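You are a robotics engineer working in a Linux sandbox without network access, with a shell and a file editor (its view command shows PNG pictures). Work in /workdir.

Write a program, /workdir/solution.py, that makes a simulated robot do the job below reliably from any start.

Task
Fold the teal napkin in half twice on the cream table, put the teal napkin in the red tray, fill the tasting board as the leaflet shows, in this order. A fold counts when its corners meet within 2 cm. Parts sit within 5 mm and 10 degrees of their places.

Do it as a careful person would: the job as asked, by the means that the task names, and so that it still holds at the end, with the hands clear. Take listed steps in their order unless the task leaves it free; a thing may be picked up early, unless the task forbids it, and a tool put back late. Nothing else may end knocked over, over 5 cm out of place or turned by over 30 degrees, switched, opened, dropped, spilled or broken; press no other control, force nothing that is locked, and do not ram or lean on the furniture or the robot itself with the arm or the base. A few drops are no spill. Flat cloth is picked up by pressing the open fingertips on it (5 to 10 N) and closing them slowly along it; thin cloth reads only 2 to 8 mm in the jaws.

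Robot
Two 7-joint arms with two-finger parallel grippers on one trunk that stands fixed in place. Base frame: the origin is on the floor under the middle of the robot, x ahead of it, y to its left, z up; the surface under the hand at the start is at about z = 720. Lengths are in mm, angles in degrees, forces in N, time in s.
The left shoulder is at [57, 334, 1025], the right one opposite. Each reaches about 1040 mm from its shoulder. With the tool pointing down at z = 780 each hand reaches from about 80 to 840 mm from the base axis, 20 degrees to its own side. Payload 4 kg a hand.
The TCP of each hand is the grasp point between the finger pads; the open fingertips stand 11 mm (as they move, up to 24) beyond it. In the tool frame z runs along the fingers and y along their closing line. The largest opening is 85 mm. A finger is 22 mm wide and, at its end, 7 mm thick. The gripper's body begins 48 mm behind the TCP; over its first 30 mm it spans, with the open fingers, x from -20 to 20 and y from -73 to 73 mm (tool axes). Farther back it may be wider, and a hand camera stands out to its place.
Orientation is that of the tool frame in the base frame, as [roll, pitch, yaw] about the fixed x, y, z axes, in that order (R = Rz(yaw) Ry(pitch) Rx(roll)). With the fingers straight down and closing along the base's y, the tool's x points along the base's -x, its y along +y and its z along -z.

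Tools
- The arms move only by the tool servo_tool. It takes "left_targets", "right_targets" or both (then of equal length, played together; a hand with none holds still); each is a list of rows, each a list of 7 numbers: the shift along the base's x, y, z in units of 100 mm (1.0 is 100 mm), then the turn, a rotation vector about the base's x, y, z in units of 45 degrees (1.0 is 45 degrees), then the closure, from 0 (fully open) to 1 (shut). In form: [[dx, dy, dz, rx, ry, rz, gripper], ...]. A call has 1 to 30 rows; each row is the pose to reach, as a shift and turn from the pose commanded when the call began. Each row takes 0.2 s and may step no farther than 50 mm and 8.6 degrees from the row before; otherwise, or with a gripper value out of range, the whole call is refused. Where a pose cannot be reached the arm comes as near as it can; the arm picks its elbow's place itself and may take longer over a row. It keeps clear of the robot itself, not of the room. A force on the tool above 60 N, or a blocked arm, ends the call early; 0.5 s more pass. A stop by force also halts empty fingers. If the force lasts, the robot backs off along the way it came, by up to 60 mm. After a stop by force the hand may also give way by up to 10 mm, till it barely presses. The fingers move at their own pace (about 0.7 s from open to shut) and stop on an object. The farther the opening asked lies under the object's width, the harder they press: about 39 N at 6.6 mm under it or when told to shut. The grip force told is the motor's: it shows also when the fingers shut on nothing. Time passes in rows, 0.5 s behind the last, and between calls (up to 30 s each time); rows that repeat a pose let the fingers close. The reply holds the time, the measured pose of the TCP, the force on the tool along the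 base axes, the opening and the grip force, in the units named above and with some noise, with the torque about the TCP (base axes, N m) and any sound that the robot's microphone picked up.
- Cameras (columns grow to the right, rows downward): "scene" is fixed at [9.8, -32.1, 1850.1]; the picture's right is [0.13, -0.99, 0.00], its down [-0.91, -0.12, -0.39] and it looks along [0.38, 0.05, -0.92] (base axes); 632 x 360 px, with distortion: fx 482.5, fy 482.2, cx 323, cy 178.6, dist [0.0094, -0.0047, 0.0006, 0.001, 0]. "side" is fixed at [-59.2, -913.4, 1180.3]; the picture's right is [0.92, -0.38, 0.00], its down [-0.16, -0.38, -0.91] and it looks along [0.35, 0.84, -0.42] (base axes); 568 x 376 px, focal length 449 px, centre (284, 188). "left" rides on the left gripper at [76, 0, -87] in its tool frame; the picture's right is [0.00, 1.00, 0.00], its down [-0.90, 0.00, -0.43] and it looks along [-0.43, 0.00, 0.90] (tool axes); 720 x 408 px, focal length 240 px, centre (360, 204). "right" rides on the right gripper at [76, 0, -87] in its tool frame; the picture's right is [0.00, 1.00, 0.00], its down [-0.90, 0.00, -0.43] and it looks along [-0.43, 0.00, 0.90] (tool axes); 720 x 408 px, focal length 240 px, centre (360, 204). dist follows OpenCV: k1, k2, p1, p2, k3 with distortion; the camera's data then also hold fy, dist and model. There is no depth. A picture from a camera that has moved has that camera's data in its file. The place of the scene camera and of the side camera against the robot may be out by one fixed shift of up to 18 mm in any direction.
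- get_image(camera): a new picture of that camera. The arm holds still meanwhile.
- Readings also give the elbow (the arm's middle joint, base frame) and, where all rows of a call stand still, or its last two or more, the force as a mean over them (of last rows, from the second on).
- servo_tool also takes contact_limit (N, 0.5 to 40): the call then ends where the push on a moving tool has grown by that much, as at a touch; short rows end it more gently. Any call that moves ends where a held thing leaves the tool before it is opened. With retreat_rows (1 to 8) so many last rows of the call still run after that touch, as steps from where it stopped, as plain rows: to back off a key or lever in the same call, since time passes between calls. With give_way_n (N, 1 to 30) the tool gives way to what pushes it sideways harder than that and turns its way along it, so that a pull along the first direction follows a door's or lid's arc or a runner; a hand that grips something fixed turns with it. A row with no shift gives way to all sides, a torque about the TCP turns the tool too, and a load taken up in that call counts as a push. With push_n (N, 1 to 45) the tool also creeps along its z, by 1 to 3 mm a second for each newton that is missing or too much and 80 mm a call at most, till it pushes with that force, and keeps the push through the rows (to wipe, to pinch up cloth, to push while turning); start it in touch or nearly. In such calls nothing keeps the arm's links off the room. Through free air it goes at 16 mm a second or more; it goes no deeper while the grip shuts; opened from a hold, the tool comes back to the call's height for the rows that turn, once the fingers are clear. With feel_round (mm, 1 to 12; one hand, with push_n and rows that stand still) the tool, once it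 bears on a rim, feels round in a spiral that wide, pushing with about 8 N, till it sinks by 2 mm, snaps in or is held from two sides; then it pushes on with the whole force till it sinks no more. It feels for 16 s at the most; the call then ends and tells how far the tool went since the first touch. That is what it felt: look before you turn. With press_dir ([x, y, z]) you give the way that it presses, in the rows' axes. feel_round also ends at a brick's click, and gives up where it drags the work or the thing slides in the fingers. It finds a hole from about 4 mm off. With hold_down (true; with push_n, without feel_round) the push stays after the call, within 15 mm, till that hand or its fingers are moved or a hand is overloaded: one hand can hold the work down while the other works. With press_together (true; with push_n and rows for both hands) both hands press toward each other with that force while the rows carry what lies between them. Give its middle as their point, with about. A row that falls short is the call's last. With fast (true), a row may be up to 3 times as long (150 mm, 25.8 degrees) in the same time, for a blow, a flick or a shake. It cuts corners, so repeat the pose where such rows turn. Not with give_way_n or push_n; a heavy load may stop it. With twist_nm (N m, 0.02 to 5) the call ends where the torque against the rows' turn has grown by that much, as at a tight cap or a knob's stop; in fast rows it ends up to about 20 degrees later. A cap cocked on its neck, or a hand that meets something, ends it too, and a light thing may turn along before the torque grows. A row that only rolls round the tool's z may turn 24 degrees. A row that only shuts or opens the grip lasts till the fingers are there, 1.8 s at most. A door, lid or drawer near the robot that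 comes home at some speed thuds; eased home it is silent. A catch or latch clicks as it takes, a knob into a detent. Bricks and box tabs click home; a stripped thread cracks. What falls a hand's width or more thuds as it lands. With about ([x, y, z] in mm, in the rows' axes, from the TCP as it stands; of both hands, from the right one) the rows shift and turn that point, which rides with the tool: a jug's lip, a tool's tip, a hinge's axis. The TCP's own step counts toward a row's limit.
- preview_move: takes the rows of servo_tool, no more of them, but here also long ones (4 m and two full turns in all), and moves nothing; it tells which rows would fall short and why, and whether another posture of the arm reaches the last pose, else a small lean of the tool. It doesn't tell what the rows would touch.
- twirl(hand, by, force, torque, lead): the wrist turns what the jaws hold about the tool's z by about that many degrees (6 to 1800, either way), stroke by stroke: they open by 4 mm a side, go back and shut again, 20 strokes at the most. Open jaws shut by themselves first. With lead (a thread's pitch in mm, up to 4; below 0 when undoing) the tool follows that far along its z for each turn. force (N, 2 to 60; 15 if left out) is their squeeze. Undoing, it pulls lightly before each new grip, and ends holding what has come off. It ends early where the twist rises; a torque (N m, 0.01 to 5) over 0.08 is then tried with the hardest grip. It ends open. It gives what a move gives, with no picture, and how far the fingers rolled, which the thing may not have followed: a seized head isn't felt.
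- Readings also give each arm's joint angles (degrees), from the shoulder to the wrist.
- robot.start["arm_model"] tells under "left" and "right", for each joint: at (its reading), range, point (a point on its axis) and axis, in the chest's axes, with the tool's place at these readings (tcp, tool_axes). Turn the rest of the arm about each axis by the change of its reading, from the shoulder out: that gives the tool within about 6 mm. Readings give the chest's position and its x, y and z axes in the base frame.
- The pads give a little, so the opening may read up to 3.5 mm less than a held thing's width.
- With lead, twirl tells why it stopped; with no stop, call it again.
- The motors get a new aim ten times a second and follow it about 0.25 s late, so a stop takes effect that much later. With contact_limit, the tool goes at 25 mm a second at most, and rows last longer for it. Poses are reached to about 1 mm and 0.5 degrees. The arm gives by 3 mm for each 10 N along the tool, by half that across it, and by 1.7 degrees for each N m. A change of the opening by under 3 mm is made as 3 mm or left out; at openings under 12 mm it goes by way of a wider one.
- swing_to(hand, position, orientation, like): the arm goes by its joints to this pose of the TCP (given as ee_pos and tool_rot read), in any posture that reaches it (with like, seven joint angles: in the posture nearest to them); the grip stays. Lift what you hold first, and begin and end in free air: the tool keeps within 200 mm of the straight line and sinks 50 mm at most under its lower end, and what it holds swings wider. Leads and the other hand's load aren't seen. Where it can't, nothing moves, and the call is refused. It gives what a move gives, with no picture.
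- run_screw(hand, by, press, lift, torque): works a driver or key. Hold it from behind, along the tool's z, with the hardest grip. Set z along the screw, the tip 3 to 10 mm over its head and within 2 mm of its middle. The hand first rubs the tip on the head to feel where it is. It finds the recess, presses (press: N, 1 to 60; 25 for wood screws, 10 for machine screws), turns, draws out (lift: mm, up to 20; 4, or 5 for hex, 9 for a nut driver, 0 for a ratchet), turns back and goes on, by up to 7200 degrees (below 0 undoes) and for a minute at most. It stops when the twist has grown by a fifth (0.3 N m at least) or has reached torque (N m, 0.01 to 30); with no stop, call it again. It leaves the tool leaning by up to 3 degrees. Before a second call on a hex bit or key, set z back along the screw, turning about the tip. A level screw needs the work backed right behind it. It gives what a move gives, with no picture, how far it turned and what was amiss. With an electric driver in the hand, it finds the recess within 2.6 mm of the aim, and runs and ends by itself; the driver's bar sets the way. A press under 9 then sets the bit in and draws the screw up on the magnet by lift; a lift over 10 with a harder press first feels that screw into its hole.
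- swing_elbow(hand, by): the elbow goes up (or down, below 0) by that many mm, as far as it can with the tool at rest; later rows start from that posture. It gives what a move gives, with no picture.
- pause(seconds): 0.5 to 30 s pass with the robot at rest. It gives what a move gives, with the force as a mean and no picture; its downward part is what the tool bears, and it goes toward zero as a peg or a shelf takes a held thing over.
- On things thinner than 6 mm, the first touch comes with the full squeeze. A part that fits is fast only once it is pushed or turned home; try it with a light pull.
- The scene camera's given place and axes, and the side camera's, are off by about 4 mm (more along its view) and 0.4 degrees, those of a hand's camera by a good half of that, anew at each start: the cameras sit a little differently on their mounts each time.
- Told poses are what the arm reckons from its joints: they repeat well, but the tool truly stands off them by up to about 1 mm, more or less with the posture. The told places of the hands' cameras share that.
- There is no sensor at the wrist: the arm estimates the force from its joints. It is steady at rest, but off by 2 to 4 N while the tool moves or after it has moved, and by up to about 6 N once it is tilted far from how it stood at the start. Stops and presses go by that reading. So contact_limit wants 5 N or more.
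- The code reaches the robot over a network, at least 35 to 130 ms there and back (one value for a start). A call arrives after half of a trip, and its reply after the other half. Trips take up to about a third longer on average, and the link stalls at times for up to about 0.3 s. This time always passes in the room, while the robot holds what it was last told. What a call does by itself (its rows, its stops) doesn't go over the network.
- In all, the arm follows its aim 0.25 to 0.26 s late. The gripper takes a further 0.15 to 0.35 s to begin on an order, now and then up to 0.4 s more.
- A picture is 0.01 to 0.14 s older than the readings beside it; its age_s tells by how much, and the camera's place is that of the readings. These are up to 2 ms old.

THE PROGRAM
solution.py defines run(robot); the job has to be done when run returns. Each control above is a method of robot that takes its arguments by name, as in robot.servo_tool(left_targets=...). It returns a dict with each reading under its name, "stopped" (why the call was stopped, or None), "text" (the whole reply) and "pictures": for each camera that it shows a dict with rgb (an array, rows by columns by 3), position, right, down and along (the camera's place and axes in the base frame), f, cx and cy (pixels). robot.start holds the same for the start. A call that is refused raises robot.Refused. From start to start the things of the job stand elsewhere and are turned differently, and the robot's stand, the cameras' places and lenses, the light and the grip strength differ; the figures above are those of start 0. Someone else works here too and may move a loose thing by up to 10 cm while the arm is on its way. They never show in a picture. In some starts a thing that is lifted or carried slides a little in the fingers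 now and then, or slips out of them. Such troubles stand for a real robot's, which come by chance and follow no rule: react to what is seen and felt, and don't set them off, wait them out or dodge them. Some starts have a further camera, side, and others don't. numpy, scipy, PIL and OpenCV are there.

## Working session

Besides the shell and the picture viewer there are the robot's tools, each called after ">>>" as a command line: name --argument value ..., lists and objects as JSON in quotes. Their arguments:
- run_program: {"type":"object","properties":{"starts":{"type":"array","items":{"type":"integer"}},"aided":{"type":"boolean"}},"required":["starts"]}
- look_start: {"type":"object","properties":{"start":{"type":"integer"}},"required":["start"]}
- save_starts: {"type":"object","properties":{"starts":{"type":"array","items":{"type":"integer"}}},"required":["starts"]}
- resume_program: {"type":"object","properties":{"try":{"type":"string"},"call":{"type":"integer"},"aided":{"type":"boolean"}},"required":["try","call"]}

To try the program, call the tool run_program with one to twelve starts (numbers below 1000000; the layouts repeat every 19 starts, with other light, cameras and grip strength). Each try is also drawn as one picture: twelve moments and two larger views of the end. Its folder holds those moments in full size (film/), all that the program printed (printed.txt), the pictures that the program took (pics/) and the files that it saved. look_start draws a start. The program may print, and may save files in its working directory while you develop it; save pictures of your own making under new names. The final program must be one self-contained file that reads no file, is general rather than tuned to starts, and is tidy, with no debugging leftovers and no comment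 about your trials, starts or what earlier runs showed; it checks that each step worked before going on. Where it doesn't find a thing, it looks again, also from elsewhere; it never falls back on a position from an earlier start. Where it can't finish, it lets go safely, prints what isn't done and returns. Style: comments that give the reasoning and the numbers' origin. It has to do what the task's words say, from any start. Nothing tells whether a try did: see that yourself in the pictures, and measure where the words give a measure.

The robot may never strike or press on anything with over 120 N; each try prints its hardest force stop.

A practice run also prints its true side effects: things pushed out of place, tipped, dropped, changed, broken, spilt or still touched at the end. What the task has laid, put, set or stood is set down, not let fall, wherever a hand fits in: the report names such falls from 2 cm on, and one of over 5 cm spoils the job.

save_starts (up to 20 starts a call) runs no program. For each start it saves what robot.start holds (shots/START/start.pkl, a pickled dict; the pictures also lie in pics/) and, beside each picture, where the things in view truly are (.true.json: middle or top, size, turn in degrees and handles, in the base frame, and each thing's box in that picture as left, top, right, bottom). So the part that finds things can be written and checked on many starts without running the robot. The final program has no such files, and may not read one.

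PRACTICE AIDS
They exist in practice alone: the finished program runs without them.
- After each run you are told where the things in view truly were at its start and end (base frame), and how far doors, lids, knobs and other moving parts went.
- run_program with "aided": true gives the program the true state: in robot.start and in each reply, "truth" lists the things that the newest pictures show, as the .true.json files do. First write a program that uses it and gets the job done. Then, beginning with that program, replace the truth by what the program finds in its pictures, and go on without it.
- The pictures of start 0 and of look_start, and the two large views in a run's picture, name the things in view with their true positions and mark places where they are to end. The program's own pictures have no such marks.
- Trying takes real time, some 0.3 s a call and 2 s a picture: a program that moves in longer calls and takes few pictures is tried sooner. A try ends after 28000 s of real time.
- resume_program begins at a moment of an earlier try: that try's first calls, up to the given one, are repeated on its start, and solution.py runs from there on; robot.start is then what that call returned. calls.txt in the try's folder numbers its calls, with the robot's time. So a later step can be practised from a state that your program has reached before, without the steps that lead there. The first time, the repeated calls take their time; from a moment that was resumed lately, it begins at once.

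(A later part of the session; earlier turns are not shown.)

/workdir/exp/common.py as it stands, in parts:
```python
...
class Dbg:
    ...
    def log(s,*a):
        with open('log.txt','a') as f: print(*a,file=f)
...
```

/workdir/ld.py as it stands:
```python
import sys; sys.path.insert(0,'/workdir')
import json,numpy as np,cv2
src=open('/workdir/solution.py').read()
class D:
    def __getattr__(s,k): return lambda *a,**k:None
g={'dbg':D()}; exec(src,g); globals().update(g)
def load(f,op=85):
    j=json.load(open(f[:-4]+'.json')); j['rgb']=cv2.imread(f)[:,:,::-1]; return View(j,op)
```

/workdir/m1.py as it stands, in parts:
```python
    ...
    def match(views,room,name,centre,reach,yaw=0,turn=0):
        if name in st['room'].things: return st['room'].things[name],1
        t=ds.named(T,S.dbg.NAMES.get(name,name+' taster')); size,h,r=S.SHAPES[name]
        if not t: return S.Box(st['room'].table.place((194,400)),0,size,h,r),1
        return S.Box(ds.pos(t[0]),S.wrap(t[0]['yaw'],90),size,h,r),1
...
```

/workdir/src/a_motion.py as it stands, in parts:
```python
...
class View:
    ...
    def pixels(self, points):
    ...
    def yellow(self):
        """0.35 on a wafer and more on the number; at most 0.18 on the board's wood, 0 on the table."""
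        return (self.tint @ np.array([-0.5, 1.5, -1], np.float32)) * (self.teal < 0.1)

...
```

```bash
cd /workdir; for s in 1950 1951 1952 1957 1959; do echo == $s; grep -E "DROP|STRAY|lay_out|SETB|GIVE|STOP|TEXT|slot" runs/071_start$s/log.txt | cut -c1-170; done; cat pk.py pt.py
```

```text
== 1950
TEXT 73.8 ['heard: thud[[191.0, 339.0, 1425.0], [70.0, -336.0, 1445.0]]']
DROP number 0.74 [387. 424. 800.]
SETBACK drop
96.0 #54 STRAY number 290 fit 2.62 [348. 415. 747.] tilt 94 head -151 across 28 err [-0.  -4.1  2. ] true tilt 100 yaw -76.0
104.6 #60 STRAY number 440 fit 2.51 [345. 414. 744.] tilt 83 head 29 across 19 err [-3.5 -5.4 -0.7] true tilt 100 yaw -76.0
113.5 #66 STRAY number 470 fit 2.38 [347. 414. 745.] tilt 83 head 29 across -7 err [-1.2 -4.7  0.2] true tilt 100 yaw -76.0
121.0 #72 STRAY number 290 fit 2.84 [348. 416. 747.] tilt 87 head 28 across 9 err [ 0.3 -3.4  2.2] true tilt 100 yaw -76.0
130.4 #78 STRAY number 530 fit 2.42 [348. 415. 745.] tilt 83 head 29 across 180 err [-0.3 -4.3  0.2] true tilt 100 yaw -76.0
GIVEUP number in hole 1: the dropped number is not to be seen
STOP servo_tool stopped in row 3 (left hand): it sank and bears again, or is held from two sides; the commanded pose is now the measured one
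SETBACK the vanilla taster does not sit in its well
SETBACK the part slipped from the fingers
SETBACK the vanilla taster's top is not to be seen
SETBACK the vanilla taster's top is not to be seen
GIVEUP vanilla taster: the vanilla taster's top is not to be seen
GIVEUP wafer in vanilla: its taster is not in the board
DROP spoon 0.89 [374. 207. 800.]
SETBACK drop
375.6 #267 STRAY spoon 290 fit 1.08 [358. 216. 745.] tilt 85 head -176 across -101 err [ 2.2 -0.5  2.2] true tilt 90 yaw 91.0
  lay_out merit 9.2 [-0.  0.]
TEXT 386.0 ['heard: thud[[254.0, 240.0, 1387.0], [70.0, -336.0, 1445.0]]']
  lay_out ease 42.9 [ 281.33333333 -162.11111111] 180
405.2 #286 STRAY spoon 290 fit 0.83 [ 277. -161.  723.] tilt 90 head 180 across -90 err [ 1.   0.7 -0.1] true tilt 90 yaw 90.0
  slot [545.27777778 295.41111111 749.        ]
TEXT 415.2 ["left hand out of reach, approached as far as the arm can: row 14 (row 14: the arm would meet the robot's body; short by 38.0 mm and 7.0 degrees)[[22.0, 72.0,
SETBACK the fingers missed the part
449.8 #316 STRAY spoon 290 fit 0.74 [ 301. -255.  724.] tilt 91 head 171 across -98 err [0.1 0.6 0.7] true tilt 90 yaw 81.0
455.5 #322 STRAY spoon 290 fit 0.75 [ 301. -255.  724.] tilt 91 head 171 across -98 err [0.5 0.7 1.2] true tilt 90 yaw 81.0
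  slot [544.98888889 295.12222222 749.        ]
TEXT 466.0 ['left hand out of reach, approached as far as the arm can: row 18 (row 18: the arm would meet the other arm; short by 17.0 mm and 0.0 degrees)[[51.0, -7.0, 12
TEXT 468.7 ['left hand out of reach, approached as far as the arm can: row 2 (row 2: the arm would meet the other arm; short by 15.0 mm and 0.0 degrees)[[49.0, -8.0, 1275
SETBACK the arm fell short of its aim
491.3 #347 STRAY spoon 290 fit 0.77 [ 302. -255.  724.] tilt 91 head 172 across -98 err [0.6 0.6 1.1] true tilt 90 yaw 81.0
496.9 #353 STRAY spoon 290 fit 0.71 [ 302. -256.  723.] tilt 90 head 172 across -98 err [0.6 0.4 0.3] true tilt 90 yaw 81.0
  slot [545.52222222 295.81111111 749.        ]
TEXT 509.5 ['left hand out of reach, approached as far as the arm can: row 18 (row 18: the arm would meet the other arm; short by 16.0 mm and 0.0 degrees)[[49.0, -8.0, 12
TEXT 512.2 ['left hand out of reach, approached as far as the arm can: row 2 (row 2: the arm would meet the other arm; short by 16.0 mm and 0.0 degrees)[[47.0, -7.0, 1276
SETBACK the arm fell short of its aim
GIVEUP spoon in hole 4: the arm fell short of its aim
== 1951
TEXT 67.1 ['heard: thud[[199.0, 309.0, 1421.0], [64.0, -346.0, 1445.0]]']
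DROP number 0.49 [426. 325. 811.]
SETBACK drop
90.4 #54 STRAY number 290 fit 4.00 [392. 469. 725.] tilt 92 head -142 across -52 err [5.2 3.8 0.3] true tilt 90 yaw 129.0
99.1 #60 STRAY number 440 fit 4.78 [394. 471. 725.] tilt 91 head -141 across -51 err [ 6.5  5.6 -0.1] true tilt 90 yaw 129.0
107.8 #66 STRAY number 470 fit 4.88 [392. 469. 725.] tilt 91 head -141 across -51 err [5.4 4.2 0.2] true tilt 90 yaw 129.0
117.0 #72 STRAY number 500 fit 5.08 [395. 471. 725.] tilt 90 head -141 across -51 err [ 7.9  6.5 -0.5] true tilt 90 yaw 129.0
126.1 #78 STRAY number 530 fit 5.23 [394. 471. 724.] tilt 90 head -141 across -51 err [ 6.7  5.8 -0.5] true tilt 90 yaw 129.0
GIVEUP number in hole 1: the dropped number is not to be seen
TEXT 167.9 ['left hand out of reach, approached as far as the arm can: row 2 (row 2: joint 1 at its end (1 is at the shoulder); short by 9.0 mm and 0.0 degrees)[[466.0, 3
TEXT 169.4 ['left hand out of reach, approached as far as the arm can: row 5 (row 5: joint 1 at its end (1 is at the shoulder); short by 4.0 mm and 0.0 degrees)[[475.0, 3
TEXT 170.7 ['left hand out of reach, approached as far as the arm can: row 1 (row 1: joint 1 at its end (1 is at the shoulder); short by 10.0 mm and 0.0 degrees)[[477.0, 
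DROP wafer 0.64 [360. 217. 820.]
SETBACK drop
240.8 #164 STRAY wafer 290 fit 2.93 [418. 219. 725.] tilt 89 head -165 across -75 err [-2.  -0.4  0.4] true tilt 90 yaw -74.0
TEXT 247.6 ['left hand out of reach, approached as far as the arm can: row 10 (row 10: joint 1 at its end (1 is at the shoulder); short by 3.0 mm and 0.0 degrees)[[323.0,
250.6 #170 STRAY wafer 440 fit 3.95 [381. 454. 727.] tilt 85 head -126 across -37 err [ 58.7 139.7 -69.9] true tilt 0 yaw -88.0
TEXT 256.4 ['left hand out of reach, approached as far as the arm can: row 10 (row 10: joint 1 at its end (1 is at the shoulder); short by 22.0 mm and 0.0 degrees)[[329.0
TEXT 259.1 ['left hand out of reach, approached as far as the arm can: row 1 (row 1: joint 1 at its end (1 is at the shoulder); short by 20.0 mm and 0.0 degrees)[[313.0, 
261.4 #179 STRAY wafer 470 fit 4.20 [383. 456. 726.] tilt 88 head -128 across -38 err [ 60.6 141.8 -71.2] true tilt 0 yaw -88.0
TEXT 267.6 ['left hand out of reach, approached as far as the arm can: row 10 (row 10: joint 1 at its end (1 is at the shoulder); short by 3.0 mm and 0.0 degrees)[[320.0,
TEXT 270.4 ['left hand out of reach, approached as far as the arm can: row 2 (row 2: joint 1 at its end (1 is at the shoulder); short by 43.0 mm and 0.0 degrees)[[309.0, 
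272.6 #188 STRAY wafer 500 fit 4.43 [384. 457. 726.] tilt 90 head -128 across -38 err [ 62.  142.9 -71.5] true tilt 0 yaw -88.0
TEXT 279.1 ['left hand out of reach, approached as far as the arm can: row 10 (row 10: joint 1 at its end (1 is at the shoulder); short by 23.0 mm and 0.0 degrees)[[312.0
TEXT 281.9 ['left hand out of reach, approached as far as the arm can: row 2 (row 2: joint 1 at its end (1 is at the shoulder); short by 23.0 mm and 0.0 degrees)[[302.0, 
284.2 #197 STRAY wafer 530 fit 4.60 [380. 456. 732.] tilt 14 head -36 across 89 err [ 58.  142.4 -64.6] true tilt 0 yaw -88.0
GIVEUP wafer in strawberry: the dropped wafer is not to be seen
DROP spoon 0.52 [408. 101. 800.]
SETBACK drop
TEXT 383.6 ['left hand out of reach, approached as far as the arm can: row 6 (row 6: joint 1 at its end (1 is at the shoulder); short by 13.0 mm and 0.0 degrees)[[409.0, 
TEXT 386.3 ['left hand out of reach, approached as far as the arm can: row 1 (row 1: joint 1 at its end (1 is at the shoulder); short by 12.0 mm and 0.0 degrees)[[403.0, 
387.9 #276 STRAY spoon 290 fit 0.66 [377. 117. 744.] tilt 90 head 154 across -116 err [-0.5  1.2  0.7] true tilt 90 yaw -116.0
  lay_out merit 9.5 [-0.  0.]
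  lay_out ease 43.7 [518.66666667 451.66666667] 120
419.7 #295 STRAY spoon 290 fit 0.75 [517. 455. 725.] tilt 90 head 120 across -150 err [ 0.5 -0.1  1.8] true tilt 90 yaw -150.0
  slot [548.83333333 183.1        749.        ]
TEXT 440.7 ['left hand out of reach, approached as far as the arm can: row 18 (row 18: joint 1, 6 at its end (1 is at the shoulder); short by 22.0 mm and 8.0 degrees)[[43
TEXT 443.6 ['left hand out of reach, approached as far as the arm can: row 2 (row 2: joint 1 at its end (1 is at the shoulder); short by 23.0 mm and 8.0 degrees)[[423.0, 
SETBACK the arm fell short of its aim
478.0 #331 STRAY spoon 290 fit 0.83 [518. 455. 724.] tilt 90 head 120 across -150 err [0.4 0.2 1.1] true tilt 90 yaw -150.0
  slot [548.98888889 182.9        749.        ]
TEXT 499.0 ['left hand out of reach, approached as far as the arm can: row 18 (row 18: joint 1, 6 at its end (1 is at the shoulder); short by 23.0 mm and 8.0 degrees)[[43
TEXT 501.8 ['left hand out of reach, approached as far as the arm can: row 2 (row 2: joint 1, 6 at its end (1 is at the shoulder); short by 22.0 mm and 8.0 degrees)[[437.
SETBACK the arm fell short of its aim
535.8 #367 STRAY spoon 290 fit 0.93 [518. 456. 724.] tilt 92 head 120 across -150 err [0.4 1.2 1.2] true tilt 90 yaw -150.0
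  slot [549.32222222 183.14444444 749.        ]
TEXT 556.7 ['left hand out of reach, approached as far as the arm can: row 18 (row 18: joint 1 at its end (1 is at the shoulder); short by 22.0 mm and 8.0 degrees)[[420.0
TEXT 559.4 ['left hand out of reach, approached as far as the arm can: row 2 (row 2: joint 1 at its end (1 is at the shoulder); short by 22.0 mm and 8.0 degrees)[[425.0, 
SETBACK the arm fell short of its aim
GIVEUP spoon in hole 4: the arm fell short of its aim
== 1952
DROP number 0.83 [368. 336. 800.]
SETBACK drop
90.0 #54 STRAY number 290 fit 1.60 [272. 342. 775.] tilt 145 head -124 across -79 err [19.2  9.  49.9] true tilt 90 yaw -177.0
96.9 #60 STRAY number 290 fit 4.19 [256. 327. 733.] tilt 74 head 89 across 180 err [ 3.5 -6.5  7.6] true tilt 90 yaw -177.0
106.1 #66 STRAY number 470 fit 5.29 [255. 340. 742.] tilt 19 head -67 across 142 err [ 2.4  6.8 17.4] true tilt 90 yaw -177.0
114.6 STRAY none 500
122.7 STRAY none 530
GIVEUP number in hole 1: the dropped number is not to be seen
DROP wafer 0.85 [339. 146. 820.]
SETBACK drop
TEXT 255.5 ['left hand out of reach, approached as far as the arm can: row 7 (row 7: joint 1 at its end (1 is at the shoulder); short by 15.0 mm and 0.0 degrees)[[376.0, 
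TEXT 258.0 ['left hand out of reach, approached as far as the arm can: row 1 (row 1: joint 1 at its end (1 is at the shoulder); short by 15.0 mm and 0.0 degrees)[[371.0, 
259.8 #184 STRAY wafer 290 fit 3.94 [345.  86. 725.] tilt 90 head -11 across 79 err [ 1.2 -0.3  0. ] true tilt 90 yaw 79.0
271.6 #190 STRAY wafer 440 fit 4.44 [346.  86. 725.] tilt 90 head -11 across 79 err [ 1.7  0.2 -0.1] true tilt 90 yaw 79.0
281.2 #196 STRAY wafer 470 fit 4.74 [346.  87. 725.] tilt 90 head -11 across 79 err [ 1.6  0.6 -0.1] true tilt 90 yaw 79.0
TEXT 287.1 ['left hand out of reach, approached as far as the arm can: row 9 (row 9: joint 1 at its end (1 is at the shoulder); short by 25.0 mm and 0.0 degrees)[[306.0, 
TEXT 289.8 ['left hand out of reach, approached as far as the arm can: row 2 (row 2: joint 1 at its end (1 is at the shoulder); short by 22.0 mm and 1.0 degrees)[[297.0, 
291.8 #205 STRAY wafer 500 fit 5.25 [356.  84. 727.] tilt 5 head 65 across -150 err [12.4 -1.8  2.3] true tilt 90 yaw 79.0
TEXT 297.4 ['left hand out of reach, approached as far as the arm can: row 9 (row 9: joint 1 at its end (1 is at the shoulder); short by 44.0 mm and 0.0 degrees)[[280.0, 
TEXT 300.1 ['left hand out of reach, approached as far as the arm can: row 2 (row 2: joint 1 at its end (1 is at the shoulder); short by 43.0 mm and 0.0 degrees)[[290.0, 
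302.1 STRAY none 530
GIVEUP wafer in chocolate: the dropped wafer is not to be seen
TEXT 358.0 ['heard: thud[[389.0, 393.0, 1279.0], [66.0, -341.0, 1445.0]]']
DROP spoon 0.27 [434.  90. 810.]
SETBACK drop
TEXT 377.7 ['left hand out of reach, approached as far as the arm can: row 6 (row 6: joint 1 at its end (1 is at the shoulder); short by 22.0 mm and 0.0 degrees)[[424.0, 
TEXT 380.5 ['left hand out of reach, approached as far as the arm can: row 2 (row 2: joint 1 at its end (1 is at the shoulder); short by 24.0 mm and 0.0 degrees)[[413.0, 
382.1 #277 STRAY spoon 290 fit 0.67 [407. 120. 724.] tilt 89 head 112 across -158 err [ 0.3 -0.   0.6] true tilt 90 yaw -158.0
  lay_out merit 9.5 [-0.  0.]
  lay_out ease 40.2 [447.55555556 425.        ] 90
414.7 #296 STRAY spoon 290 fit 0.43 [448. 429. 724.] tilt 90 head 90 across 179 err [-0.  -0.1  0.7] true tilt 90 yaw 180.0
  slot [547.16666667 231.03333333 749.        ]
STOP servo_tool stopped in row 4 (left hand): the held thing left the tool; the commanded pose is now the measured one
TEXT 430.5 ['heard: thud[[165.0, 731.0, 951.0], [66.0, -341.0, 1445.0]]']
TEXT 434.8 ['left hand out of reach, approached as far as the arm can: row 17 (row 17: joint 1, 6 at its end (1 is at the shoulder); short by 5.0 mm and 2.0 degrees)[[430
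TEXT 437.2 ['left hand out of reach, approached as far as the arm can: row 1 (row 1: joint 1, 6 at its end (1 is at the shoulder); short by 5.0 mm and 2.0 degrees)[[429.0
SETBACK the arm fell short of its aim
459.2 #326 STRAY spoon 290 fit 0.82 [456. 413. 726.] tilt 90 head 79 across 169 err [ 0.8 -0.7  2.6] true tilt 90 yaw 169.0
466.7 #332 STRAY spoon 290 fit 0.66 [455. 414. 723.] tilt 90 head 79 across 169 err [0.4 0.2 0.4] true tilt 90 yaw 169.0
  slot [547.36666667 231.43333333 749.        ]
TEXT 486.8 ['left hand out of reach, approached as far as the arm can: row 17 (row 17: joint 1, 6 at its end (1 is at the shoulder); short by 5.0 mm and 2.0 degrees)[[430
TEXT 489.2 ['left hand out of reach, approached as far as the arm can: row 1 (row 1: joint 1, 6 at its end (1 is at the shoulder); short by 5.0 mm and 2.0 degrees)[[430.0
SETBACK the arm fell short of its aim
522.9 #368 STRAY spoon 290 fit 0.59 [457. 414. 724.] tilt 90 head 79 across 169 err [0.6 0.1 1. ] true tilt 90 yaw 169.0
  slot [547.16666667 231.23333333 749.        ]
STOP servo_tool stopped in row 8 (left hand): the held thing left the tool; the commanded pose is now the measured one
TEXT 540.3 ['heard: thud[[243.0, 688.0, 1148.0], [66.0, -341.0, 1445.0]]']
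SETBACK stopped in row 8 (left hand): the held thing left the tool; the commanded pose is now the measured one
GIVEUP spoon in hole 4: stopped in row 8 (left hand): the held thing left the tool; the commanded pose is now the measured one
== 1957
TEXT 68.5 ['heard: thud[[172.0, 308.0, 1430.0], [69.0, -339.0, 1445.0]]']
DROP number 0.8 [379. 323. 800.]
SETBACK drop
91.1 #54 STRAY number 290 fit 3.22 [396. 360. 725.] tilt 90 head 135 across -135 err [ 5.8 -3.7  0.1] true tilt 90 yaw 46.0
99.9 #60 STRAY number 440 fit 3.86 [395. 361. 725.] tilt 90 head 135 across -135 err [ 5.2 -2.6 -0.3] true tilt 90 yaw 46.0
108.8 #66 STRAY number 470 fit 4.19 [395. 361. 724.] tilt 90 head 136 across -134 err [ 5.5 -2.9 -0.6] true tilt 90 yaw 46.0
117.7 #72 STRAY number 500 fit 4.27 [395. 362. 725.] tilt 91 head 136 across -134 err [ 4.8 -2.  -0.1] true tilt 90 yaw 46.0
126.8 #78 STRAY number 530 fit 4.39 [395. 361. 725.] tilt 90 head 136 across -134 err [ 5.2 -2.6 -0.4] true tilt 90 yaw 46.0
GIVEUP number in hole 1: the dropped number is not to be seen
TEXT 178.9 ['left hand out of reach, approached as far as the arm can: row 3 (row 3: joint 1, 7 at its end (1 is at the shoulder); short by 15.0 mm and 0.0 degrees)[[300.
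TEXT 181.6 ['left hand out of reach, approached as far as the arm can: row 2 (row 2: joint 1, 7 at its end (1 is at the shoulder); short by 14.0 mm and 0.0 degrees)[[304.
SETBACK the arm fell short of its aim
DROP wafer 0.88 [338. 227. 820.]
SETBACK drop
257.9 #177 STRAY wafer 290 fit 3.07 [380. 378. 739.] tilt 34 head -113 across -155 err [ 56.2  66.  -57.9] true tilt 0 yaw -90.0
266.5 #183 STRAY wafer 440 fit 3.30 [397. 359. 725.] tilt 90 head -45 across 45 err [ 73.2  46.9 -72.1] true tilt 0 yaw -90.0
277.2 #189 STRAY wafer 470 fit 2.11 [361. 215. 782.] tilt 1 head 140 across 165 err [ 2.6 -0.4  6.6] true tilt 0 yaw -90.0
284.6 #195 STRAY wafer 290 fit 3.07 [395. 361. 726.] tilt 92 head -46 across 44 err [ 71.2  48.9 -71.2] true tilt 0 yaw -90.0
TEXT 291.8 ['left hand out of reach, approached as far as the arm can: row 10 (row 10: joint 1 at its end (1 is at the shoulder); short by 27.0 mm and 0.0 degrees)[[311.0
TEXT 294.7 ['left hand out of reach, approached as far as the arm can: row 2 (row 2: joint 1 at its end (1 is at the shoulder); short by 26.0 mm and 0.0 degrees)[[295.0, 
296.9 #204 STRAY wafer 530 fit 2.54 [361. 214. 776.] tilt 1 head 13 across 145 err [ 2.8 -0.9  1.1] true tilt 0 yaw -90.0
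GIVEUP wafer in strawberry: the dropped wafer is not to be seen
DROP spoon 0.26 [438. 168. 799.]
SETBACK drop
378.6 #264 STRAY spoon 290 fit 0.58 [417. 200. 723.] tilt 90 head 120 across -150 err [ 0.4 -0.  -0.1] true tilt 90 yaw -151.0
  lay_out merit 9.5 [-0.  0.]
  lay_out ease 43.2 [282.22222222 -68.77777778] 210
409.9 #283 STRAY spoon 290 fit 0.71 [279. -72. 724.] tilt 91 head -150 across -60 err [ 1.1 -1.3  0.5] true tilt 90 yaw -60.0
  slot [544.06961847 196.20292098 749.        ]
454.1 #305 STRAY spoon 290 fit 0.00 [549. 226. 772.] tilt 1 head -127 across -120 err [  1.9 -10.6   0.7] true tilt 0 yaw -95.0
SETBACK the rack was not where it had been
SETBACK the fingers missed the part
SETBACK the fingers missed the part
SETBACK the fingers missed the part
GIVEUP spoon in hole 4: the fingers missed the part
== 1959
DROP number 0.49 [566. 393. 809.]
SETBACK drop
99.8 #54 STRAY number 290 fit 3.41 [568. 454. 726.] tilt 91 head 170 across -100 err [ 4.5 -0.9  0.7] true tilt 90 yaw 81.0
108.6 #60 STRAY number 440 fit 4.37 [570. 454. 726.] tilt 92 head 170 across -100 err [ 6.3 -0.7  0.8] true tilt 90 yaw 81.0
116.8 #66 STRAY number 470 fit 4.43 [565. 455. 726.] tilt 92 head 169 across -101 err [1.3 0.1 0.7] true tilt 90 yaw 81.0
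125.1 #72 STRAY number 500 fit 4.64 [566. 455. 725.] tilt 90 head 170 across -100 err [1.9 0.2 0.1] true tilt 90 yaw 81.0
135.3 #78 STRAY number 530 fit 4.88 [567. 455. 725.] tilt 92 head 170 across -100 err [2.8 0.1 0.5] true tilt 90 yaw 81.0
GIVEUP number in hole 1: the dropped number is not to be seen
STOP servo_tool stopped in row 3 (left hand): the held thing left the tool; the commanded pose is now the measured one
SETBACK stopped in row 3 (left hand): the held thing left the tool; the commanded pose is now the measured one
TEXT 244.3 ['heard: thud[[287.0, 283.0, 1376.0], [67.0, -340.0, 1445.0]]']
DROP wafer 0.4 [538. 333. 820.]
SETBACK drop
266.8 #174 STRAY wafer 290 fit 3.14 [552. 452. 726.] tilt 91 head -177 across -87 err [ 27.5 114.5 -18.6] true tilt 90 yaw -102.0
275.4 #180 STRAY wafer 440 fit 2.35 [524. 337. 746.] tilt 89 head -13 across 77 err [-1.1  0.5  1.3] true tilt 90 yaw -102.0
282.4 #186 STRAY wafer 290 fit 3.20 [553. 452. 726.] tilt 89 head -177 across -87 err [ 27.6 114.7 -19.3] true tilt 90 yaw -102.0
291.7 #192 STRAY wafer 500 fit 2.19 [526. 337. 745.] tilt 94 head 168 across -102 err [ 1.4 -0.2  0. ] true tilt 90 yaw -102.0
299.1 #198 STRAY wafer 290 fit 3.07 [553. 451. 726.] tilt 90 head -178 across -88 err [ 27.6 114.5 -18.7] true tilt 90 yaw -102.0
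GIVEUP wafer in vanilla: the dropped wafer is not to be seen
STOP servo_tool stopped in row 3 (left hand): the held thing left the tool; the commanded pose is now the measured one
SETBACK stopped in row 3 (left hand): the held thing left the tool; the commanded pose is now the measured one
333.1 #223 STRAY wafer 290 fit 2.94 [575. 454. 725.] tilt 91 head 170 across -100 err [ 49.7 117.2 -19.7] true tilt 90 yaw -102.0
341.1 #229 STRAY wafer 440 fit 4.59 [571. 455. 725.] tilt 87 head -11 across 79 err [ 45.6 118.3 -19.6] true tilt 90 yaw -102.0
349.3 #235 STRAY wafer 470 fit 5.15 [548. 458. 727.] tilt 22 head -17 across 148 err [ 22.9 121.  -18. ] true tilt 90 yaw -102.0
357.7 #241 STRAY wafer 500 fit 0.53 [539. 337. 765.] tilt 18 head 6 across -161 err [13.7  0.1 19.9] true tilt 90 yaw -102.0
365.6 #247 STRAY wafer 290 fit 3.21 [552. 451. 727.] tilt 91 head -178 across -88 err [ 27.  114.4 -18.4] true tilt 90 yaw -102.0
GIVEUP wafer in strawberry: the dropped wafer is not to be seen
STOP servo_tool stopped in row 5 (left hand): the held thing left the tool; the commanded pose is now the measured one
SETBACK stopped in row 5 (left hand): the held thing left the tool; the commanded pose is now the measured one
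419.2 #288 STRAY spoon 290 fit 0.57 [676. 254. 752.] tilt 47 head 4 across -114 err [-18.6   9.1 -19.3] true tilt 0 yaw -91.0
  lay_out merit 5.2 [-0. -0.]
SETBACK the fingers missed the part
450.9 #313 STRAY spoon 290 fit 0.92 [626. 249. 724.] tilt 90 head 32 across 122 err [0.2 1.1 0.6] true tilt 90 yaw -58.0
  lay_out merit 9.5 [0. 0.]
  lay_out ease 44.4 [513.33333333 505.        ] 120
485.5 #332 STRAY spoon 290 fit 0.77 [513. 509. 728.] tilt 98 head 121 across -148 err [-0.4  0.6  1.3] true tilt 97 yaw 31.0
  lay_out merit 9.5 [-0.  0.]
  lay_out ease 44.6 [513.33333333 505.        ] 120
STOP servo_tool stopped in row 6 (left hand): the held thing left the tool; the commanded pose is now the measured one
SETBACK stopped in row 6 (left hand): the held thing left the tool; the commanded pose is now the measured one
529.0 #360 STRAY spoon 290 fit 0.82 [496. 489. 724.] tilt 90 head 108 across -162 err [0.3 0.3 1.3] true tilt 90 yaw 19.0
  slot [694.818048   205.75900756 749.        ]
567.1 #381 STRAY spoon 290 fit 0.00 [695. 237. 778.] tilt 3 head 52 across -115 err [-0.  -7.8  6.6] true tilt 0 yaw -91.0
SETBACK the fingers missed the part
SETBACK the rack was not where it had been
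SETBACK the fingers missed the part
SETBACK the fingers missed the part
SETBACK the fingers missed the part
GIVEUP spoon in hole 4: the fingers missed the part
"""pictures of logged tags: pk.py RUN TAG[,TAG] [-n LAST] starts... -> prints files"""
import sys,re,glob
def files(run,s,tags):
    d=f'runs/{run}_start{s}'; calls=[l.split() for l in open(d+'/calls.txt')]
    pics=[f for f in sorted(glob.glob(d+'/pics/*.png'),key=lambda f:int(f.split('/')[-1].split('_')[0])) if '/000_' not in f]
    gi=[c for c in calls if c[-1]=='get_image']; off=len(gi)-len(pics); out=[]
    for l in open(d+'/log.txt'):
        m=re.match(r'\s*([\d.]+) (?:#\d+ )?(\w+)',l)
        if m and m[2] in tags:
            cand=[i for i,c in enumerate(gi) if float(c[1])<float(m[1])+0.8]
            out.append(pics[cand[-1]-off])
    return out
if __name__=='__main__':
    a=sys.argv[3:]; n=None
    if '-n' in a: i=a.index('-n'); n=int(a[i+1]); del a[i:i+2]
    for s in a:
        f=files(sys.argv[1],s,sys.argv[2].split(','))
        print(*(f[-n:] if n else f))
import sys,glob
def near(run,s,t):
    d=f'runs/{run}_start{s}'; calls=[l.split() for l in open(d+'/calls.txt')]
    pics=[f for f in sorted(glob.glob(d+'/pics/*.png'),key=lambda f:int(f.split('/')[-1].split('_')[0])) if '/000_' not in f]
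    gi=[c for c in calls if c[-1]=='get_image']; off=len(gi)-len(pics)
    return [pics[i-off] for i,c in enumerate(gi) if t[0]<float(c[1])<t[1]]
print(*near(sys.argv[1],sys.argv[2],(float(sys.argv[3]),float(sys.argv[4]))))
```

```bash
cd /workdir; for s in 1953 1954 1955 1956 1958 1960 1961; do echo == $s; grep -E "DROP|STRAY spoon|lay_out|SETB|GIVE|STOP|TEXT" runs/071_start$s/log.txt | grep -v "SETBACK drop" | sed 's/left hand out of reach, approached as far as the arm can: row [0-9]*//; s/the commanded pose.*//; s/(1 is at the shoulder)//' | cut -c1-140 | awk '!(/TEXT/ && p ~ /TEXT/){print} {p=$0}'; done; grep -h "STRAY [nw]" runs/071_*/log.txt | grep " 290 " | cut -c1-140 | head -50
```

```text
== 1953
DROP number 0.31 [429. 308. 800.]
TEXT 126.5 [' (row 11: joint 1 at its end ; short by 10.0 mm and 0.0 degrees)[[332.0, 339.0, 1346.0], [65.0, -343.0, 1445.0]]']
GIVEUP number in hole 1: the dropped number is not to be seen
TEXT 152.9 [' (row 6: joint 1, 7 at its end ; short by 21.0 mm and 2.0 degrees)[[291.0, 333.0, 1377.0], [65.0, -343.0, 1445.0]]']
SETBACK the arm fell short of its aim
TEXT 161.8 [' (row 15: joint 1 at its end ; short by 8.0 mm and 7.0 degrees)[[344.0, 342.0, 1336.0], [65.0, -343.0, 1445.0]]']
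SETBACK the arm fell short of its aim
TEXT 184.0 [' (row 4: joint 1 at its end ; short by 6.0 mm and 3.0 degrees)[[348.0, 341.0, 1331.0], [65.0, -343.0, 1445.0]]']
SETBACK the arm fell short of its aim
TEXT 205.4 [' (row 5: joint 1 at its end ; short by 13.0 mm and 6.0 degrees)[[334.0, 339.0, 1344.0], [65.0, -343.0, 1445.0]]']
SETBACK the arm fell short of its aim
GIVEUP strawberry taster: the arm fell short of its aim
DROP wafer 0.79 [346. 302. 820.]
GIVEUP wafer in vanilla: the dropped wafer is not to be seen
GIVEUP wafer in strawberry: its taster is not in the board
DROP spoon 0.66 [394. 265. 800.]
374.4 #275 STRAY spoon 290 fit 0.59 [360. 251. 744.] tilt 91 head -168 across -78 err [-1.3 -0.6  0.6] true tilt 90 yaw 102.0
  lay_out merit 9.5 [-0. -0.]
SETBACK the fingers missed the part
404.5 #300 STRAY spoon 290 fit 1.01 [360. 252. 744.] tilt 90 head -168 across 102 err [-1.4  0.5  1.1] true tilt 90 yaw 102.0
  lay_out merit 9.5 [-0.  0.]
SETBACK the fingers missed the part
442.1 #325 STRAY spoon 290 fit 1.07 [360. 251. 743.] tilt 91 head -168 across 102 err [-2.3 -0.   0.5] true tilt 90 yaw 102.0
  lay_out merit 9.5 [-0.  0.]
SETBACK the fingers missed the part
GIVEUP spoon in hole 2: the fingers missed the part
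== 1954
TEXT 70.6 ['heard: thud[[235.0, 308.0, 1407.0], [67.0, -342.0, 1445.0]]']
DROP number 0.84 [477. 331. 811.]
GIVEUP number in hole 1: the dropped number is not to be seen
STOP servo_tool stopped in row 3 (left hand): it sank and bears again, or is held from two sides; 
SETBACK the vanilla taster would not go into its well
SETBACK the vanilla taster would not go into its well
SETBACK the vanilla taster does not sit in its well
SETBACK the vanilla taster would not go into its well
GIVEUP vanilla taster: the vanilla taster would not go into its well
STOP servo_tool stopped in row 3 (left hand): it sank and bears again, or is held from two sides; 
GIVEUP wafer in vanilla: its taster is not in the board
TEXT 383.7 ['heard: thud[[348.0, 499.0, 1281.0], [67.0, -342.0, 1445.0]]']
DROP wafer 0.29 [486. 228. 820.]
TEXT 417.3 [' (row 10: joint 1 at its end ; short by 32.0 mm and 0.0 degrees)[[373.0, 342.0, 1306.0], [67.0, -342.0, 1445.0]]']
GIVEUP wafer in strawberry: the dropped wafer is not to be seen
DROP spoon 0.8 [462. 306. 800.]
517.0 #330 STRAY spoon 290 fit 0.66 [492. 313. 734.] tilt 75 head 171 across -100 err [0.2 0.  1.3] true tilt 76 yaw -98.0
  lay_out merit 9.5 [-0.  0.]
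  lay_out ease 44.3 [540.44444444 458.77777778] 120
548.0 #349 STRAY spoon 290 fit 0.65 [537. 462. 723.] tilt 89 head 120 across -150 err [ 0.4 -0.3  0.3] true tilt 90 yaw -150.0
TEXT 571.3 [' (row 22: joint 1 at its end ; short by 19.0 mm and 0.0 degrees)[[460.0, 349.0, 1153.0], [67.0, -342.0, 1445.0]]']
SETBACK the arm fell short of its aim
610.5 #385 STRAY spoon 290 fit 0.70 [537. 462. 723.] tilt 90 head 120 across -150 err [ 0.5 -0.5  0.3] true tilt 90 yaw -150.0
STOP servo_tool stopped in row 21 (left hand): the held thing left the tool; 
TEXT 632.2 [' (row 21: joint 1 at its end ; short by 9.0 mm and 0.0 degrees)[[442.0, 348.0, 1200.0], [67.0, -342.0, 1445.0]]']
SETBACK the arm fell short of its aim
TEXT 661.0 [' (row 5: joint 1 at its end ; short by 18.0 mm and 0.0 degrees)[[452.0, 350.0, 1178.0], [67.0, -342.0, 1445.0]]']
665.3 #420 STRAY spoon 290 fit 0.19 [687. 252. 755.] tilt 39 head -80 across 85 err [ 1.  15.4 31.8] true tilt 90 yaw -174.0
TEXT 670.6 [' (row 7: joint 1 at its end ; short by 13.0 mm and 0.0 degrees)[[454.0, 348.0, 1172.0], [67.0, -342.0, 1445.0]]']
675.8 #429 STRAY spoon 290 fit 0.49 [686. 237. 723.] tilt 90 head 96 across -174 err [ 0.  -0.1  0.2] true tilt 90 yaw -174.0
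  lay_out merit -17.2 [  7. -23.]
SETBACK the fingers missed the part
GIVEUP spoon in hole 2: the fingers missed the part
SETBACK the arm fell short of its aim
SETBACK the arm fell short of its aim
SETBACK the arm fell short of its aim
SETBACK the spoon's end is not to be seen
GIVEUP spoon in hole 4: the spoon's end is not to be seen
== 1955
TEXT 70.3 ['heard: thud[[313.0, 286.0, 1358.0], [64.0, -350.0, 1445.0]]']
DROP number 0.32 [585. 247. 811.]
GIVEUP number in hole 1: the dropped number is not to be seen
SETBACK the strawberry was not where it had been
STOP servo_tool stopped in row 14 (left hand): the held thing left the tool; 
SETBACK stopped in row 14 (left hand): the held thing left the tool; 
SETBACK the chocolate was not where it had been
SETBACK the fingers missed the part
SETBACK the fingers missed the part
GIVEUP chocolate taster: the fingers missed the part
SETBACK the hole for the wafer is not to be seen
GIVEUP wafer in chocolate: its taster is not in the board
TEXT 329.0 ['heard: thud[[277.0, 263.0, 1379.0], [64.0, -350.0, 1445.0]]']
DROP spoon 0.76 [537. 223. 809.]
351.8 #252 STRAY spoon 290 fit 0.57 [534. 221. 743.] tilt 90 head 176 across -94 err [1.3 0.9 0.3] true tilt 90 yaw 86.0
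  lay_out merit 9.5 [-0.  0.]
  lay_out ease 43.8 [428.44444444 -35.        ] 210
383.8 #271 STRAY spoon 290 fit 0.80 [425. -38. 724.] tilt 90 head -150 across -60 err [1.7 1.3 0.5] true tilt 90 yaw 120.0
427.3 #292 STRAY spoon 290 fit 0.00 [707. 137. 784.] tilt 3 head 150 across -69 err [ 5.  -4.9 12.7] true tilt 0 yaw -85.0
SETBACK the fingers missed the part
SETBACK the fingers missed the part
SETBACK the fingers missed the part
SETBACK the fingers missed the part
GIVEUP spoon in hole 3: the fingers missed the part
SETBACK the fingers missed the part
SETBACK the fingers missed the part
SETBACK the fingers missed the part
SETBACK the fingers missed the part
GIVEUP spoon in hole 4: the fingers missed the part
== 1956
DROP number 0.27 [483. 291. 799.]
GIVEUP number in hole 1: the dropped number is not to be seen
TEXT 214.3 ['heard: thud[[214.0, 243.0, 1407.0], [67.0, -341.0, 1445.0]]']
DROP wafer 0.48 [429. 337. 820.]
GIVEUP wafer in vanilla: the dropped wafer is not to be seen
SETBACK the wafer's end is not to be seen
SETBACK the wafer's end is not to be seen
SETBACK the wafer's end is not to be seen
SETBACK the wafer's end is not to be seen
GIVEUP wafer in strawberry: the wafer's end is not to be seen
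DROP spoon 0.35 [475. 223. 809.]
418.4 #273 STRAY spoon 290 fit 0.00 [388. 238. 771.] tilt 23 head -8 across 144 err [-26.8   2.8  27.9] true tilt 90 yaw -100.0
425.4 #279 STRAY spoon 290 fit 0.82 [415. 234. 744.] tilt 90 head 170 across -100 err [-0.3 -1.3  0.9] true tilt 90 yaw -100.0
  lay_out merit 9.4 [-0. -0.]
  lay_out ease 41.5 [450.66666667 505.44444444] 120
457.3 #298 STRAY spoon 290 fit 0.73 [449. 508. 724.] tilt 90 head 120 across -150 err [ 0.2 -0.9  0.8] true tilt 90 yaw -150.0
TEXT 478.6 [' (row 18: joint 1, 6 at its end ; short by 12.0 mm and 3.0 degrees)[[439.0, 350.0, 1208.0], [67.0, -341.0, 1445.0]]']
SETBACK the arm fell short of its aim
517.1 #334 STRAY spoon 290 fit 0.86 [450. 509. 724.] tilt 91 head 120 across -150 err [ 0.2 -0.2  0.8] true tilt 90 yaw -150.0
TEXT 539.0 [' (row 18: joint 1, 6 at its end ; short by 13.0 mm and 4.0 degrees)[[439.0, 348.0, 1208.0], [67.0, -341.0, 1445.0]]']
SETBACK the arm fell short of its aim
577.4 #370 STRAY spoon 290 fit 0.88 [450. 509. 724.] tilt 91 head 120 across -150 err [-0.1 -1.1  0.8] true tilt 90 yaw -150.0
TEXT 599.5 [' (row 18: joint 1, 6 at its end ; short by 12.0 mm and 4.0 degrees)[[435.0, 348.0, 1214.0], [67.0, -341.0, 1445.0]]']
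SETBACK the arm fell short of its aim
GIVEUP spoon in hole 3: the arm fell short of its aim
== 1958
TEXT 70.9 ['heard: thud[[312.0, 267.0, 1356.0], [64.0, -345.0, 1445.0]]']
DROP number 0.26 [582. 255. 800.]
GIVEUP number in hole 1: the dropped number is not to be seen
DROP wafer 0.92 [480.  99. 820.]
GIVEUP wafer in chocolate: the dropped wafer is not to be seen
DROP spoon 0.22 [579. 115. 799.]
359.7 #248 STRAY spoon 290 fit 0.70 [556. 148. 724.] tilt 92 head 121 across -148 err [-1.7  0.5  1.1] true tilt 90 yaw -149.0
  lay_out merit 9.5 [-0.  0.]
  lay_out ease 43.5 [550.66666667 407.66666667] 120
391.2 #267 STRAY spoon 290 fit 0.68 [547. 408. 723.] tilt 90 head 120 across -150 err [-0.5 -1.8  0.4] true tilt 90 yaw -150.0
428.9 #288 STRAY spoon 290 fit 0.01 [678. 168. 779.] tilt 9 head 77 across -111 err [-1.4 -5.9  8.2] true tilt 0 yaw -90.0
SETBACK the rack was not where it had been
== 1960
DROP number 0.85 [375. 328. 800.]
GIVEUP number in hole 1: the dropped number is not to be seen
SETBACK the vanilla taster would not go into its well
STOP servo_tool stopped in row 3 (left hand): it sank and bears again, or is held from two sides; 
SETBACK the vanilla taster does not sit in its well
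SETBACK the fingers missed the part
SETBACK the vanilla taster's top is not to be seen
GIVEUP vanilla taster: the vanilla taster's top is not to be seen
SETBACK the fingers missed the part
GIVEUP wafer in vanilla: its taster is not in the board
TEXT 321.6 ['heard: thud[[186.0, 265.0, 1421.0], [66.0, -340.0, 1445.0]]']
DROP wafer 0.36 [403. 214. 820.]
GIVEUP wafer in strawberry: the dropped wafer is not to be seen
DROP spoon 0.88 [377. 123. 809.]
TEXT 477.1 [' (row 7: joint 1 at its end ; short by 33.0 mm and 0.0 degrees)[[392.0, 346.0, 1283.0], [66.0, -340.0, 1445.0]]']
481.5 #336 STRAY spoon 290 fit 0.73 [365. 122. 744.] tilt 89 head 163 across 82 err [ 0.4 -0.3  0.6] true tilt 90 yaw -107.0
  lay_out merit 9.5 [-0.  0.]
  lay_out ease 42.8 [282.22222222 -61.22222222] 210
TEXT 496.4 [' (row 7: joint 1 at its end ; short by 9.0 mm and 2.0 degrees)[[361.0, 342.0, 1319.0], [66.0, -340.0, 1445.0]]']
SETBACK the arm fell short of its aim
538.2 #374 STRAY spoon 290 fit 0.58 [364. 122. 742.] tilt 92 head 147 across -124 err [ 0.   0.7 -1.1] true tilt 90 yaw -123.0
  lay_out merit 8.8 [-0.  0.]
  lay_out ease 41.2 [282.22222222 -21.22222222] 210
567.7 #393 STRAY spoon 290 fit 0.88 [278. -22. 723.] tilt 91 head -149 across -59 err [ 0.4 -0.6  0.4] true tilt 90 yaw -59.0
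610.6 #414 STRAY spoon 290 fit 1.60 [552. 204. 776.] tilt 0 head 150 across 52 err [ 0.3 -0.8  5.3] true tilt 0 yaw 45.0
SETBACK the hole for the spoon is not to be seen
SETBACK the hole for the spoon is not to be seen
GIVEUP spoon in hole 4: the hole for the spoon is not to be seen
== 1961
DROP number 0.62 [446. 419. 801.]
GIVEUP number in hole 1: the dropped number is not to be seen
SETBACK the vanilla taster would not go into its well
TEXT 301.8 ['heard: thud[[355.0, 506.0, 1268.0], [67.0, -339.0, 1445.0]]']
DROP wafer 0.21 [458. 214. 821.]
TEXT 330.8 [' (row 10: joint 1 at its end ; short by 32.0 mm and 0.0 degrees)[[380.0, 344.0, 1298.0], [67.0, -339.0, 1445.0]]']
GIVEUP wafer in chocolate: the dropped wafer is not to be seen
DROP spoon 0.28 [486. 190. 810.]
450.1 #309 STRAY spoon 290 fit 0.62 [448. 205. 736.] tilt 76 head 165 across -130 err [-0.1  0.9 -0.2] true tilt 73 yaw -103.0
  lay_out merit 9.5 [-0.  0.]
  lay_out ease 43.7 [495.55555556 519.66666667] 120
480.4 #328 STRAY spoon 290 fit 0.74 [494. 524. 724.] tilt 90 head 119 across -151 err [ 0.4 -0.5  0.8] true tilt 90 yaw -150.0
518.3 #349 STRAY spoon 290 fit 1.42 [602. 239. 777.] tilt 2 head -79 across 160 err [0.1 0.  5.7] true tilt 0 yaw 159.0
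96.0 #54 STRAY number 290 fit 2.62 [348. 415. 747.] tilt 94 head -151 across 28 err [-0.  -4.1  2. ] true tilt 100 yaw -76.0
121.0 #72 STRAY number 290 fit 2.84 [348. 416. 747.] tilt 87 head 28 across 9 err [ 0.3 -3.4  2.2] true tilt 100 yaw -76.0
90.4 #54 STRAY number 290 fit 4.00 [392. 469. 725.] tilt 92 head -142 across -52 err [5.2 3.8 0.3] true tilt 90 yaw 129.0
240.8 #164 STRAY wafer 290 fit 2.93 [418. 219. 725.] tilt 89 head -165 across -75 err [-2.  -0.4  0.4] true tilt 90 yaw -74.0
90.0 #54 STRAY number 290 fit 1.60 [272. 342. 775.] tilt 145 head -124 across -79 err [19.2  9.  49.9] true tilt 90 yaw -177.0
96.9 #60 STRAY number 290 fit 4.19 [256. 327. 733.] tilt 74 head 89 across 180 err [ 3.5 -6.5  7.6] true tilt 90 yaw -177.0
259.8 #184 STRAY wafer 290 fit 3.94 [345.  86. 725.] tilt 90 head -11 across 79 err [ 1.2 -0.3  0. ] true tilt 90 yaw 79.0
93.7 #54 STRAY number 290 fit 2.78 [360. 326. 771.] tilt 33 head 148 across 144 err [-1.3 -1.7 25.8] true tilt 90 yaw -133.0
278.7 #207 STRAY wafer 290 fit 2.69 [377. 298. 772.] tilt 22 head -120 across 52 err [ 4.1  6.7 -3.2] true tilt 0 yaw -76.0
93.5 #54 STRAY number 290 fit 2.81 [423. 338. 745.] tilt 97 head -82 across 7 err [ 0.2 -2.8 -0.2] true tilt 100 yaw 2.0
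409.6 #250 STRAY wafer 290 fit 3.20 [410. 353. 758.] tilt 52 head -62 across 28 err [-72.4 123.3   3.2] true tilt 0 yaw -81.0
93.9 #54 STRAY number 290 fit 3.08 [569. 269. 736.] tilt 74 head 166 across -105 err [-0.3  1.   2.1] true tilt 76 yaw -103.0
95.1 #54 STRAY number 290 fit 3.59 [477. 289. 727.] tilt 85 head 106 across -164 err [ 2.2 -6.4  2. ] true tilt 90 yaw -163.0
238.9 #148 STRAY wafer 290 fit 3.36 [478. 305. 728.] tilt 85 head 93 across -176 err [ 16.8 -51.    3. ] true tilt 90 yaw 118.0
91.1 #54 STRAY number 290 fit 3.22 [396. 360. 725.] tilt 90 head 135 across -135 err [ 5.8 -3.7  0.1] true tilt 90 yaw 46.0
257.9 #177 STRAY wafer 290 fit 3.07 [380. 378. 739.] tilt 34 head -113 across -155 err [ 56.2  66.  -57.9] true tilt 0 yaw -90.0
284.6 #195 STRAY wafer 290 fit 3.07 [395. 361. 726.] tilt 92 head -46 across 44 err [ 71.2  48.9 -71.2] true tilt 0 yaw -90.0
94.1 #54 STRAY number 290 fit 3.63 [584. 255. 775.] tilt 6 head 174 across 93 err [ 2.4 -0.8 10.7] true tilt 0 yaw -86.0
267.8 #180 STRAY wafer 290 fit 3.49 [622. 175. 726.] tilt 87 head -70 across 20 err [-2.4  8.5  1.1] true tilt 90 yaw 18.0
99.8 #54 STRAY number 290 fit 3.41 [568. 454. 726.] tilt 91 head 170 across -100 err [ 4.5 -0.9  0.7] true tilt 90 yaw 81.0
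266.8 #174 STRAY wafer 290 fit 3.14 [552. 452. 726.] tilt 91 head -177 across -87 err [ 27.5 114.5 -18.6] true tilt 90 yaw -102.0
282.4 #186 STRAY wafer 290 fit 3.20 [553. 452. 726.] tilt 89 head -177 across -87 err [ 27.6 114.7 -19.3] true tilt 90 yaw -102.0
299.1 #198 STRAY wafer 290 fit 3.07 [553. 451. 726.] tilt 90 head -178 across -88 err [ 27.6 114.5 -18.7] true tilt 90 yaw -102.0
333.1 #223 STRAY wafer 290 fit 2.94 [575. 454. 725.] tilt 91 head 170 across -100 err [ 49.7 117.2 -19.7] true tilt 90 yaw -102.0
365.6 #247 STRAY wafer 290 fit 3.21 [552. 451. 727.] tilt 91 head -178 across -88 err [ 27.  114.4 -18.4] true tilt 90 yaw -102.0
90.1 #54 STRAY number 290 fit 3.89 [349. 314. 744.] tilt 104 head 174 across -96 err [ 1.   1.5 -0.8] true tilt 110 yaw -94.0
343.5 #233 STRAY wafer 290 fit 1.42 [341. 327. 760.] tilt 39 head -52 across 19 err [-73.4 119.1   4.9] true tilt 0 yaw -97.0
350.4 #239 STRAY wafer 290 fit 3.57 [368. 326. 763.] tilt 67 head 0 across 90 err [-45.7 117.8   8.4] true tilt 0 yaw -97.0
101.0 #54 STRAY number 290 fit 3.19 [406. 398. 744.] tilt 92 head -162 across -72 err [ 4.3  1.1 -0.7] true tilt 90 yaw 107.0
323.7 #213 STRAY wafer 290 fit 3.28 [428. 195. 726.] tilt 91 head -150 across -60 err [0.6 0.4 0.9] true tilt 90 yaw -59.0
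```

```bash
cd /workdir; cat > st2.py <<'EOF'
from ld import *
import pk,re,glob,sys
from st1 import draw
def cases(run,starts=None):
    for d in sorted(glob.glob(f'runs/{run}_start*')):
        s=int(d.split('start')[-1])
        if starts and s not in starts: continue
        calls=[l.split() for l in open(d+'/calls.txt')]
        pics=[f for f in sorted(glob.glob(d+'/pics/*.png'),key=lambda f:int(f.split('/')[-1].split('_')[0])) if '/000_' not in f]
        gi=[c for c in calls if c[-1]=='get_image']; off=len(gi)-len(pics)
        for l in open(d+'/log.txt'):
            m=re.match(r'([\d.]+) #\d+ STRAY (\w+) (\d+) fit \S+ \[(.*?)\].*err \[(.*?)\] true tilt (\d+) yaw (\S+)',l)
            if m:
                i=[i for i,c in enumerate(gi) if float(c[1])<float(m[1])+0.8][-1]-off
                v=lambda t:np.array(t.split(),float)
                yield dict(s=s,t=float(m[1]),kind=m[2],h=int(m[3]),true=v(m[4])-v(m[5]),tilt=int(m[6]),yaw=float(m[7]),files=pics[i-2:i+1])
if __name__=='__main__':
    seen=set(); out=[]
    for c in cases('071'):
        if c['kind']=='spoon' or (c['s'],c['kind']) in seen or c['tilt']==0: continue
        seen.add((c['s'],c['kind'])); v=load(c['files'][0]); p=v.pixels(c['true']).astype(int); p=np.clip(p,50,[670,358])
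        a=v.rgb[p[1]-50:p[1]+50,p[0]-50:p[0]+50,::-1]; y=np.clip(v.yellow[p[1]-50:p[1]+50,p[0]-50:p[0]+50]*400,0,255).astype(np.uint8)
        out.append(cv2.resize(np.vstack([a,np.dstack([y]*3)]),None,fx=2,fy=2,interpolation=cv2.INTER_CUBIC))
    out=out[:18]; cv2.imwrite('view/a.png',np.vstack([np.hstack(out[:9]),np.hstack(out[9:18])]))
EOF
python3 st2.py
```

```text
Traceback (most recent call last):
  File "/workdir/st2.py", line 24, in <module>
    out=out[:18]; cv2.imwrite('view/a.png',np.vstack([np.hstack(out[:9]),np.hstack(out[9:18])]))
                                           ~~~~~~~~~^^^^^^^^^^^^^^^^^^^^^^^^^^^^^^^^^^^^^^^^^^^
ValueError: all the input array dimensions except for the concatenation axis must match exactly, but along dimension 1, the array at index 0 has size 1800 and the array at index 1 has size 1600
```

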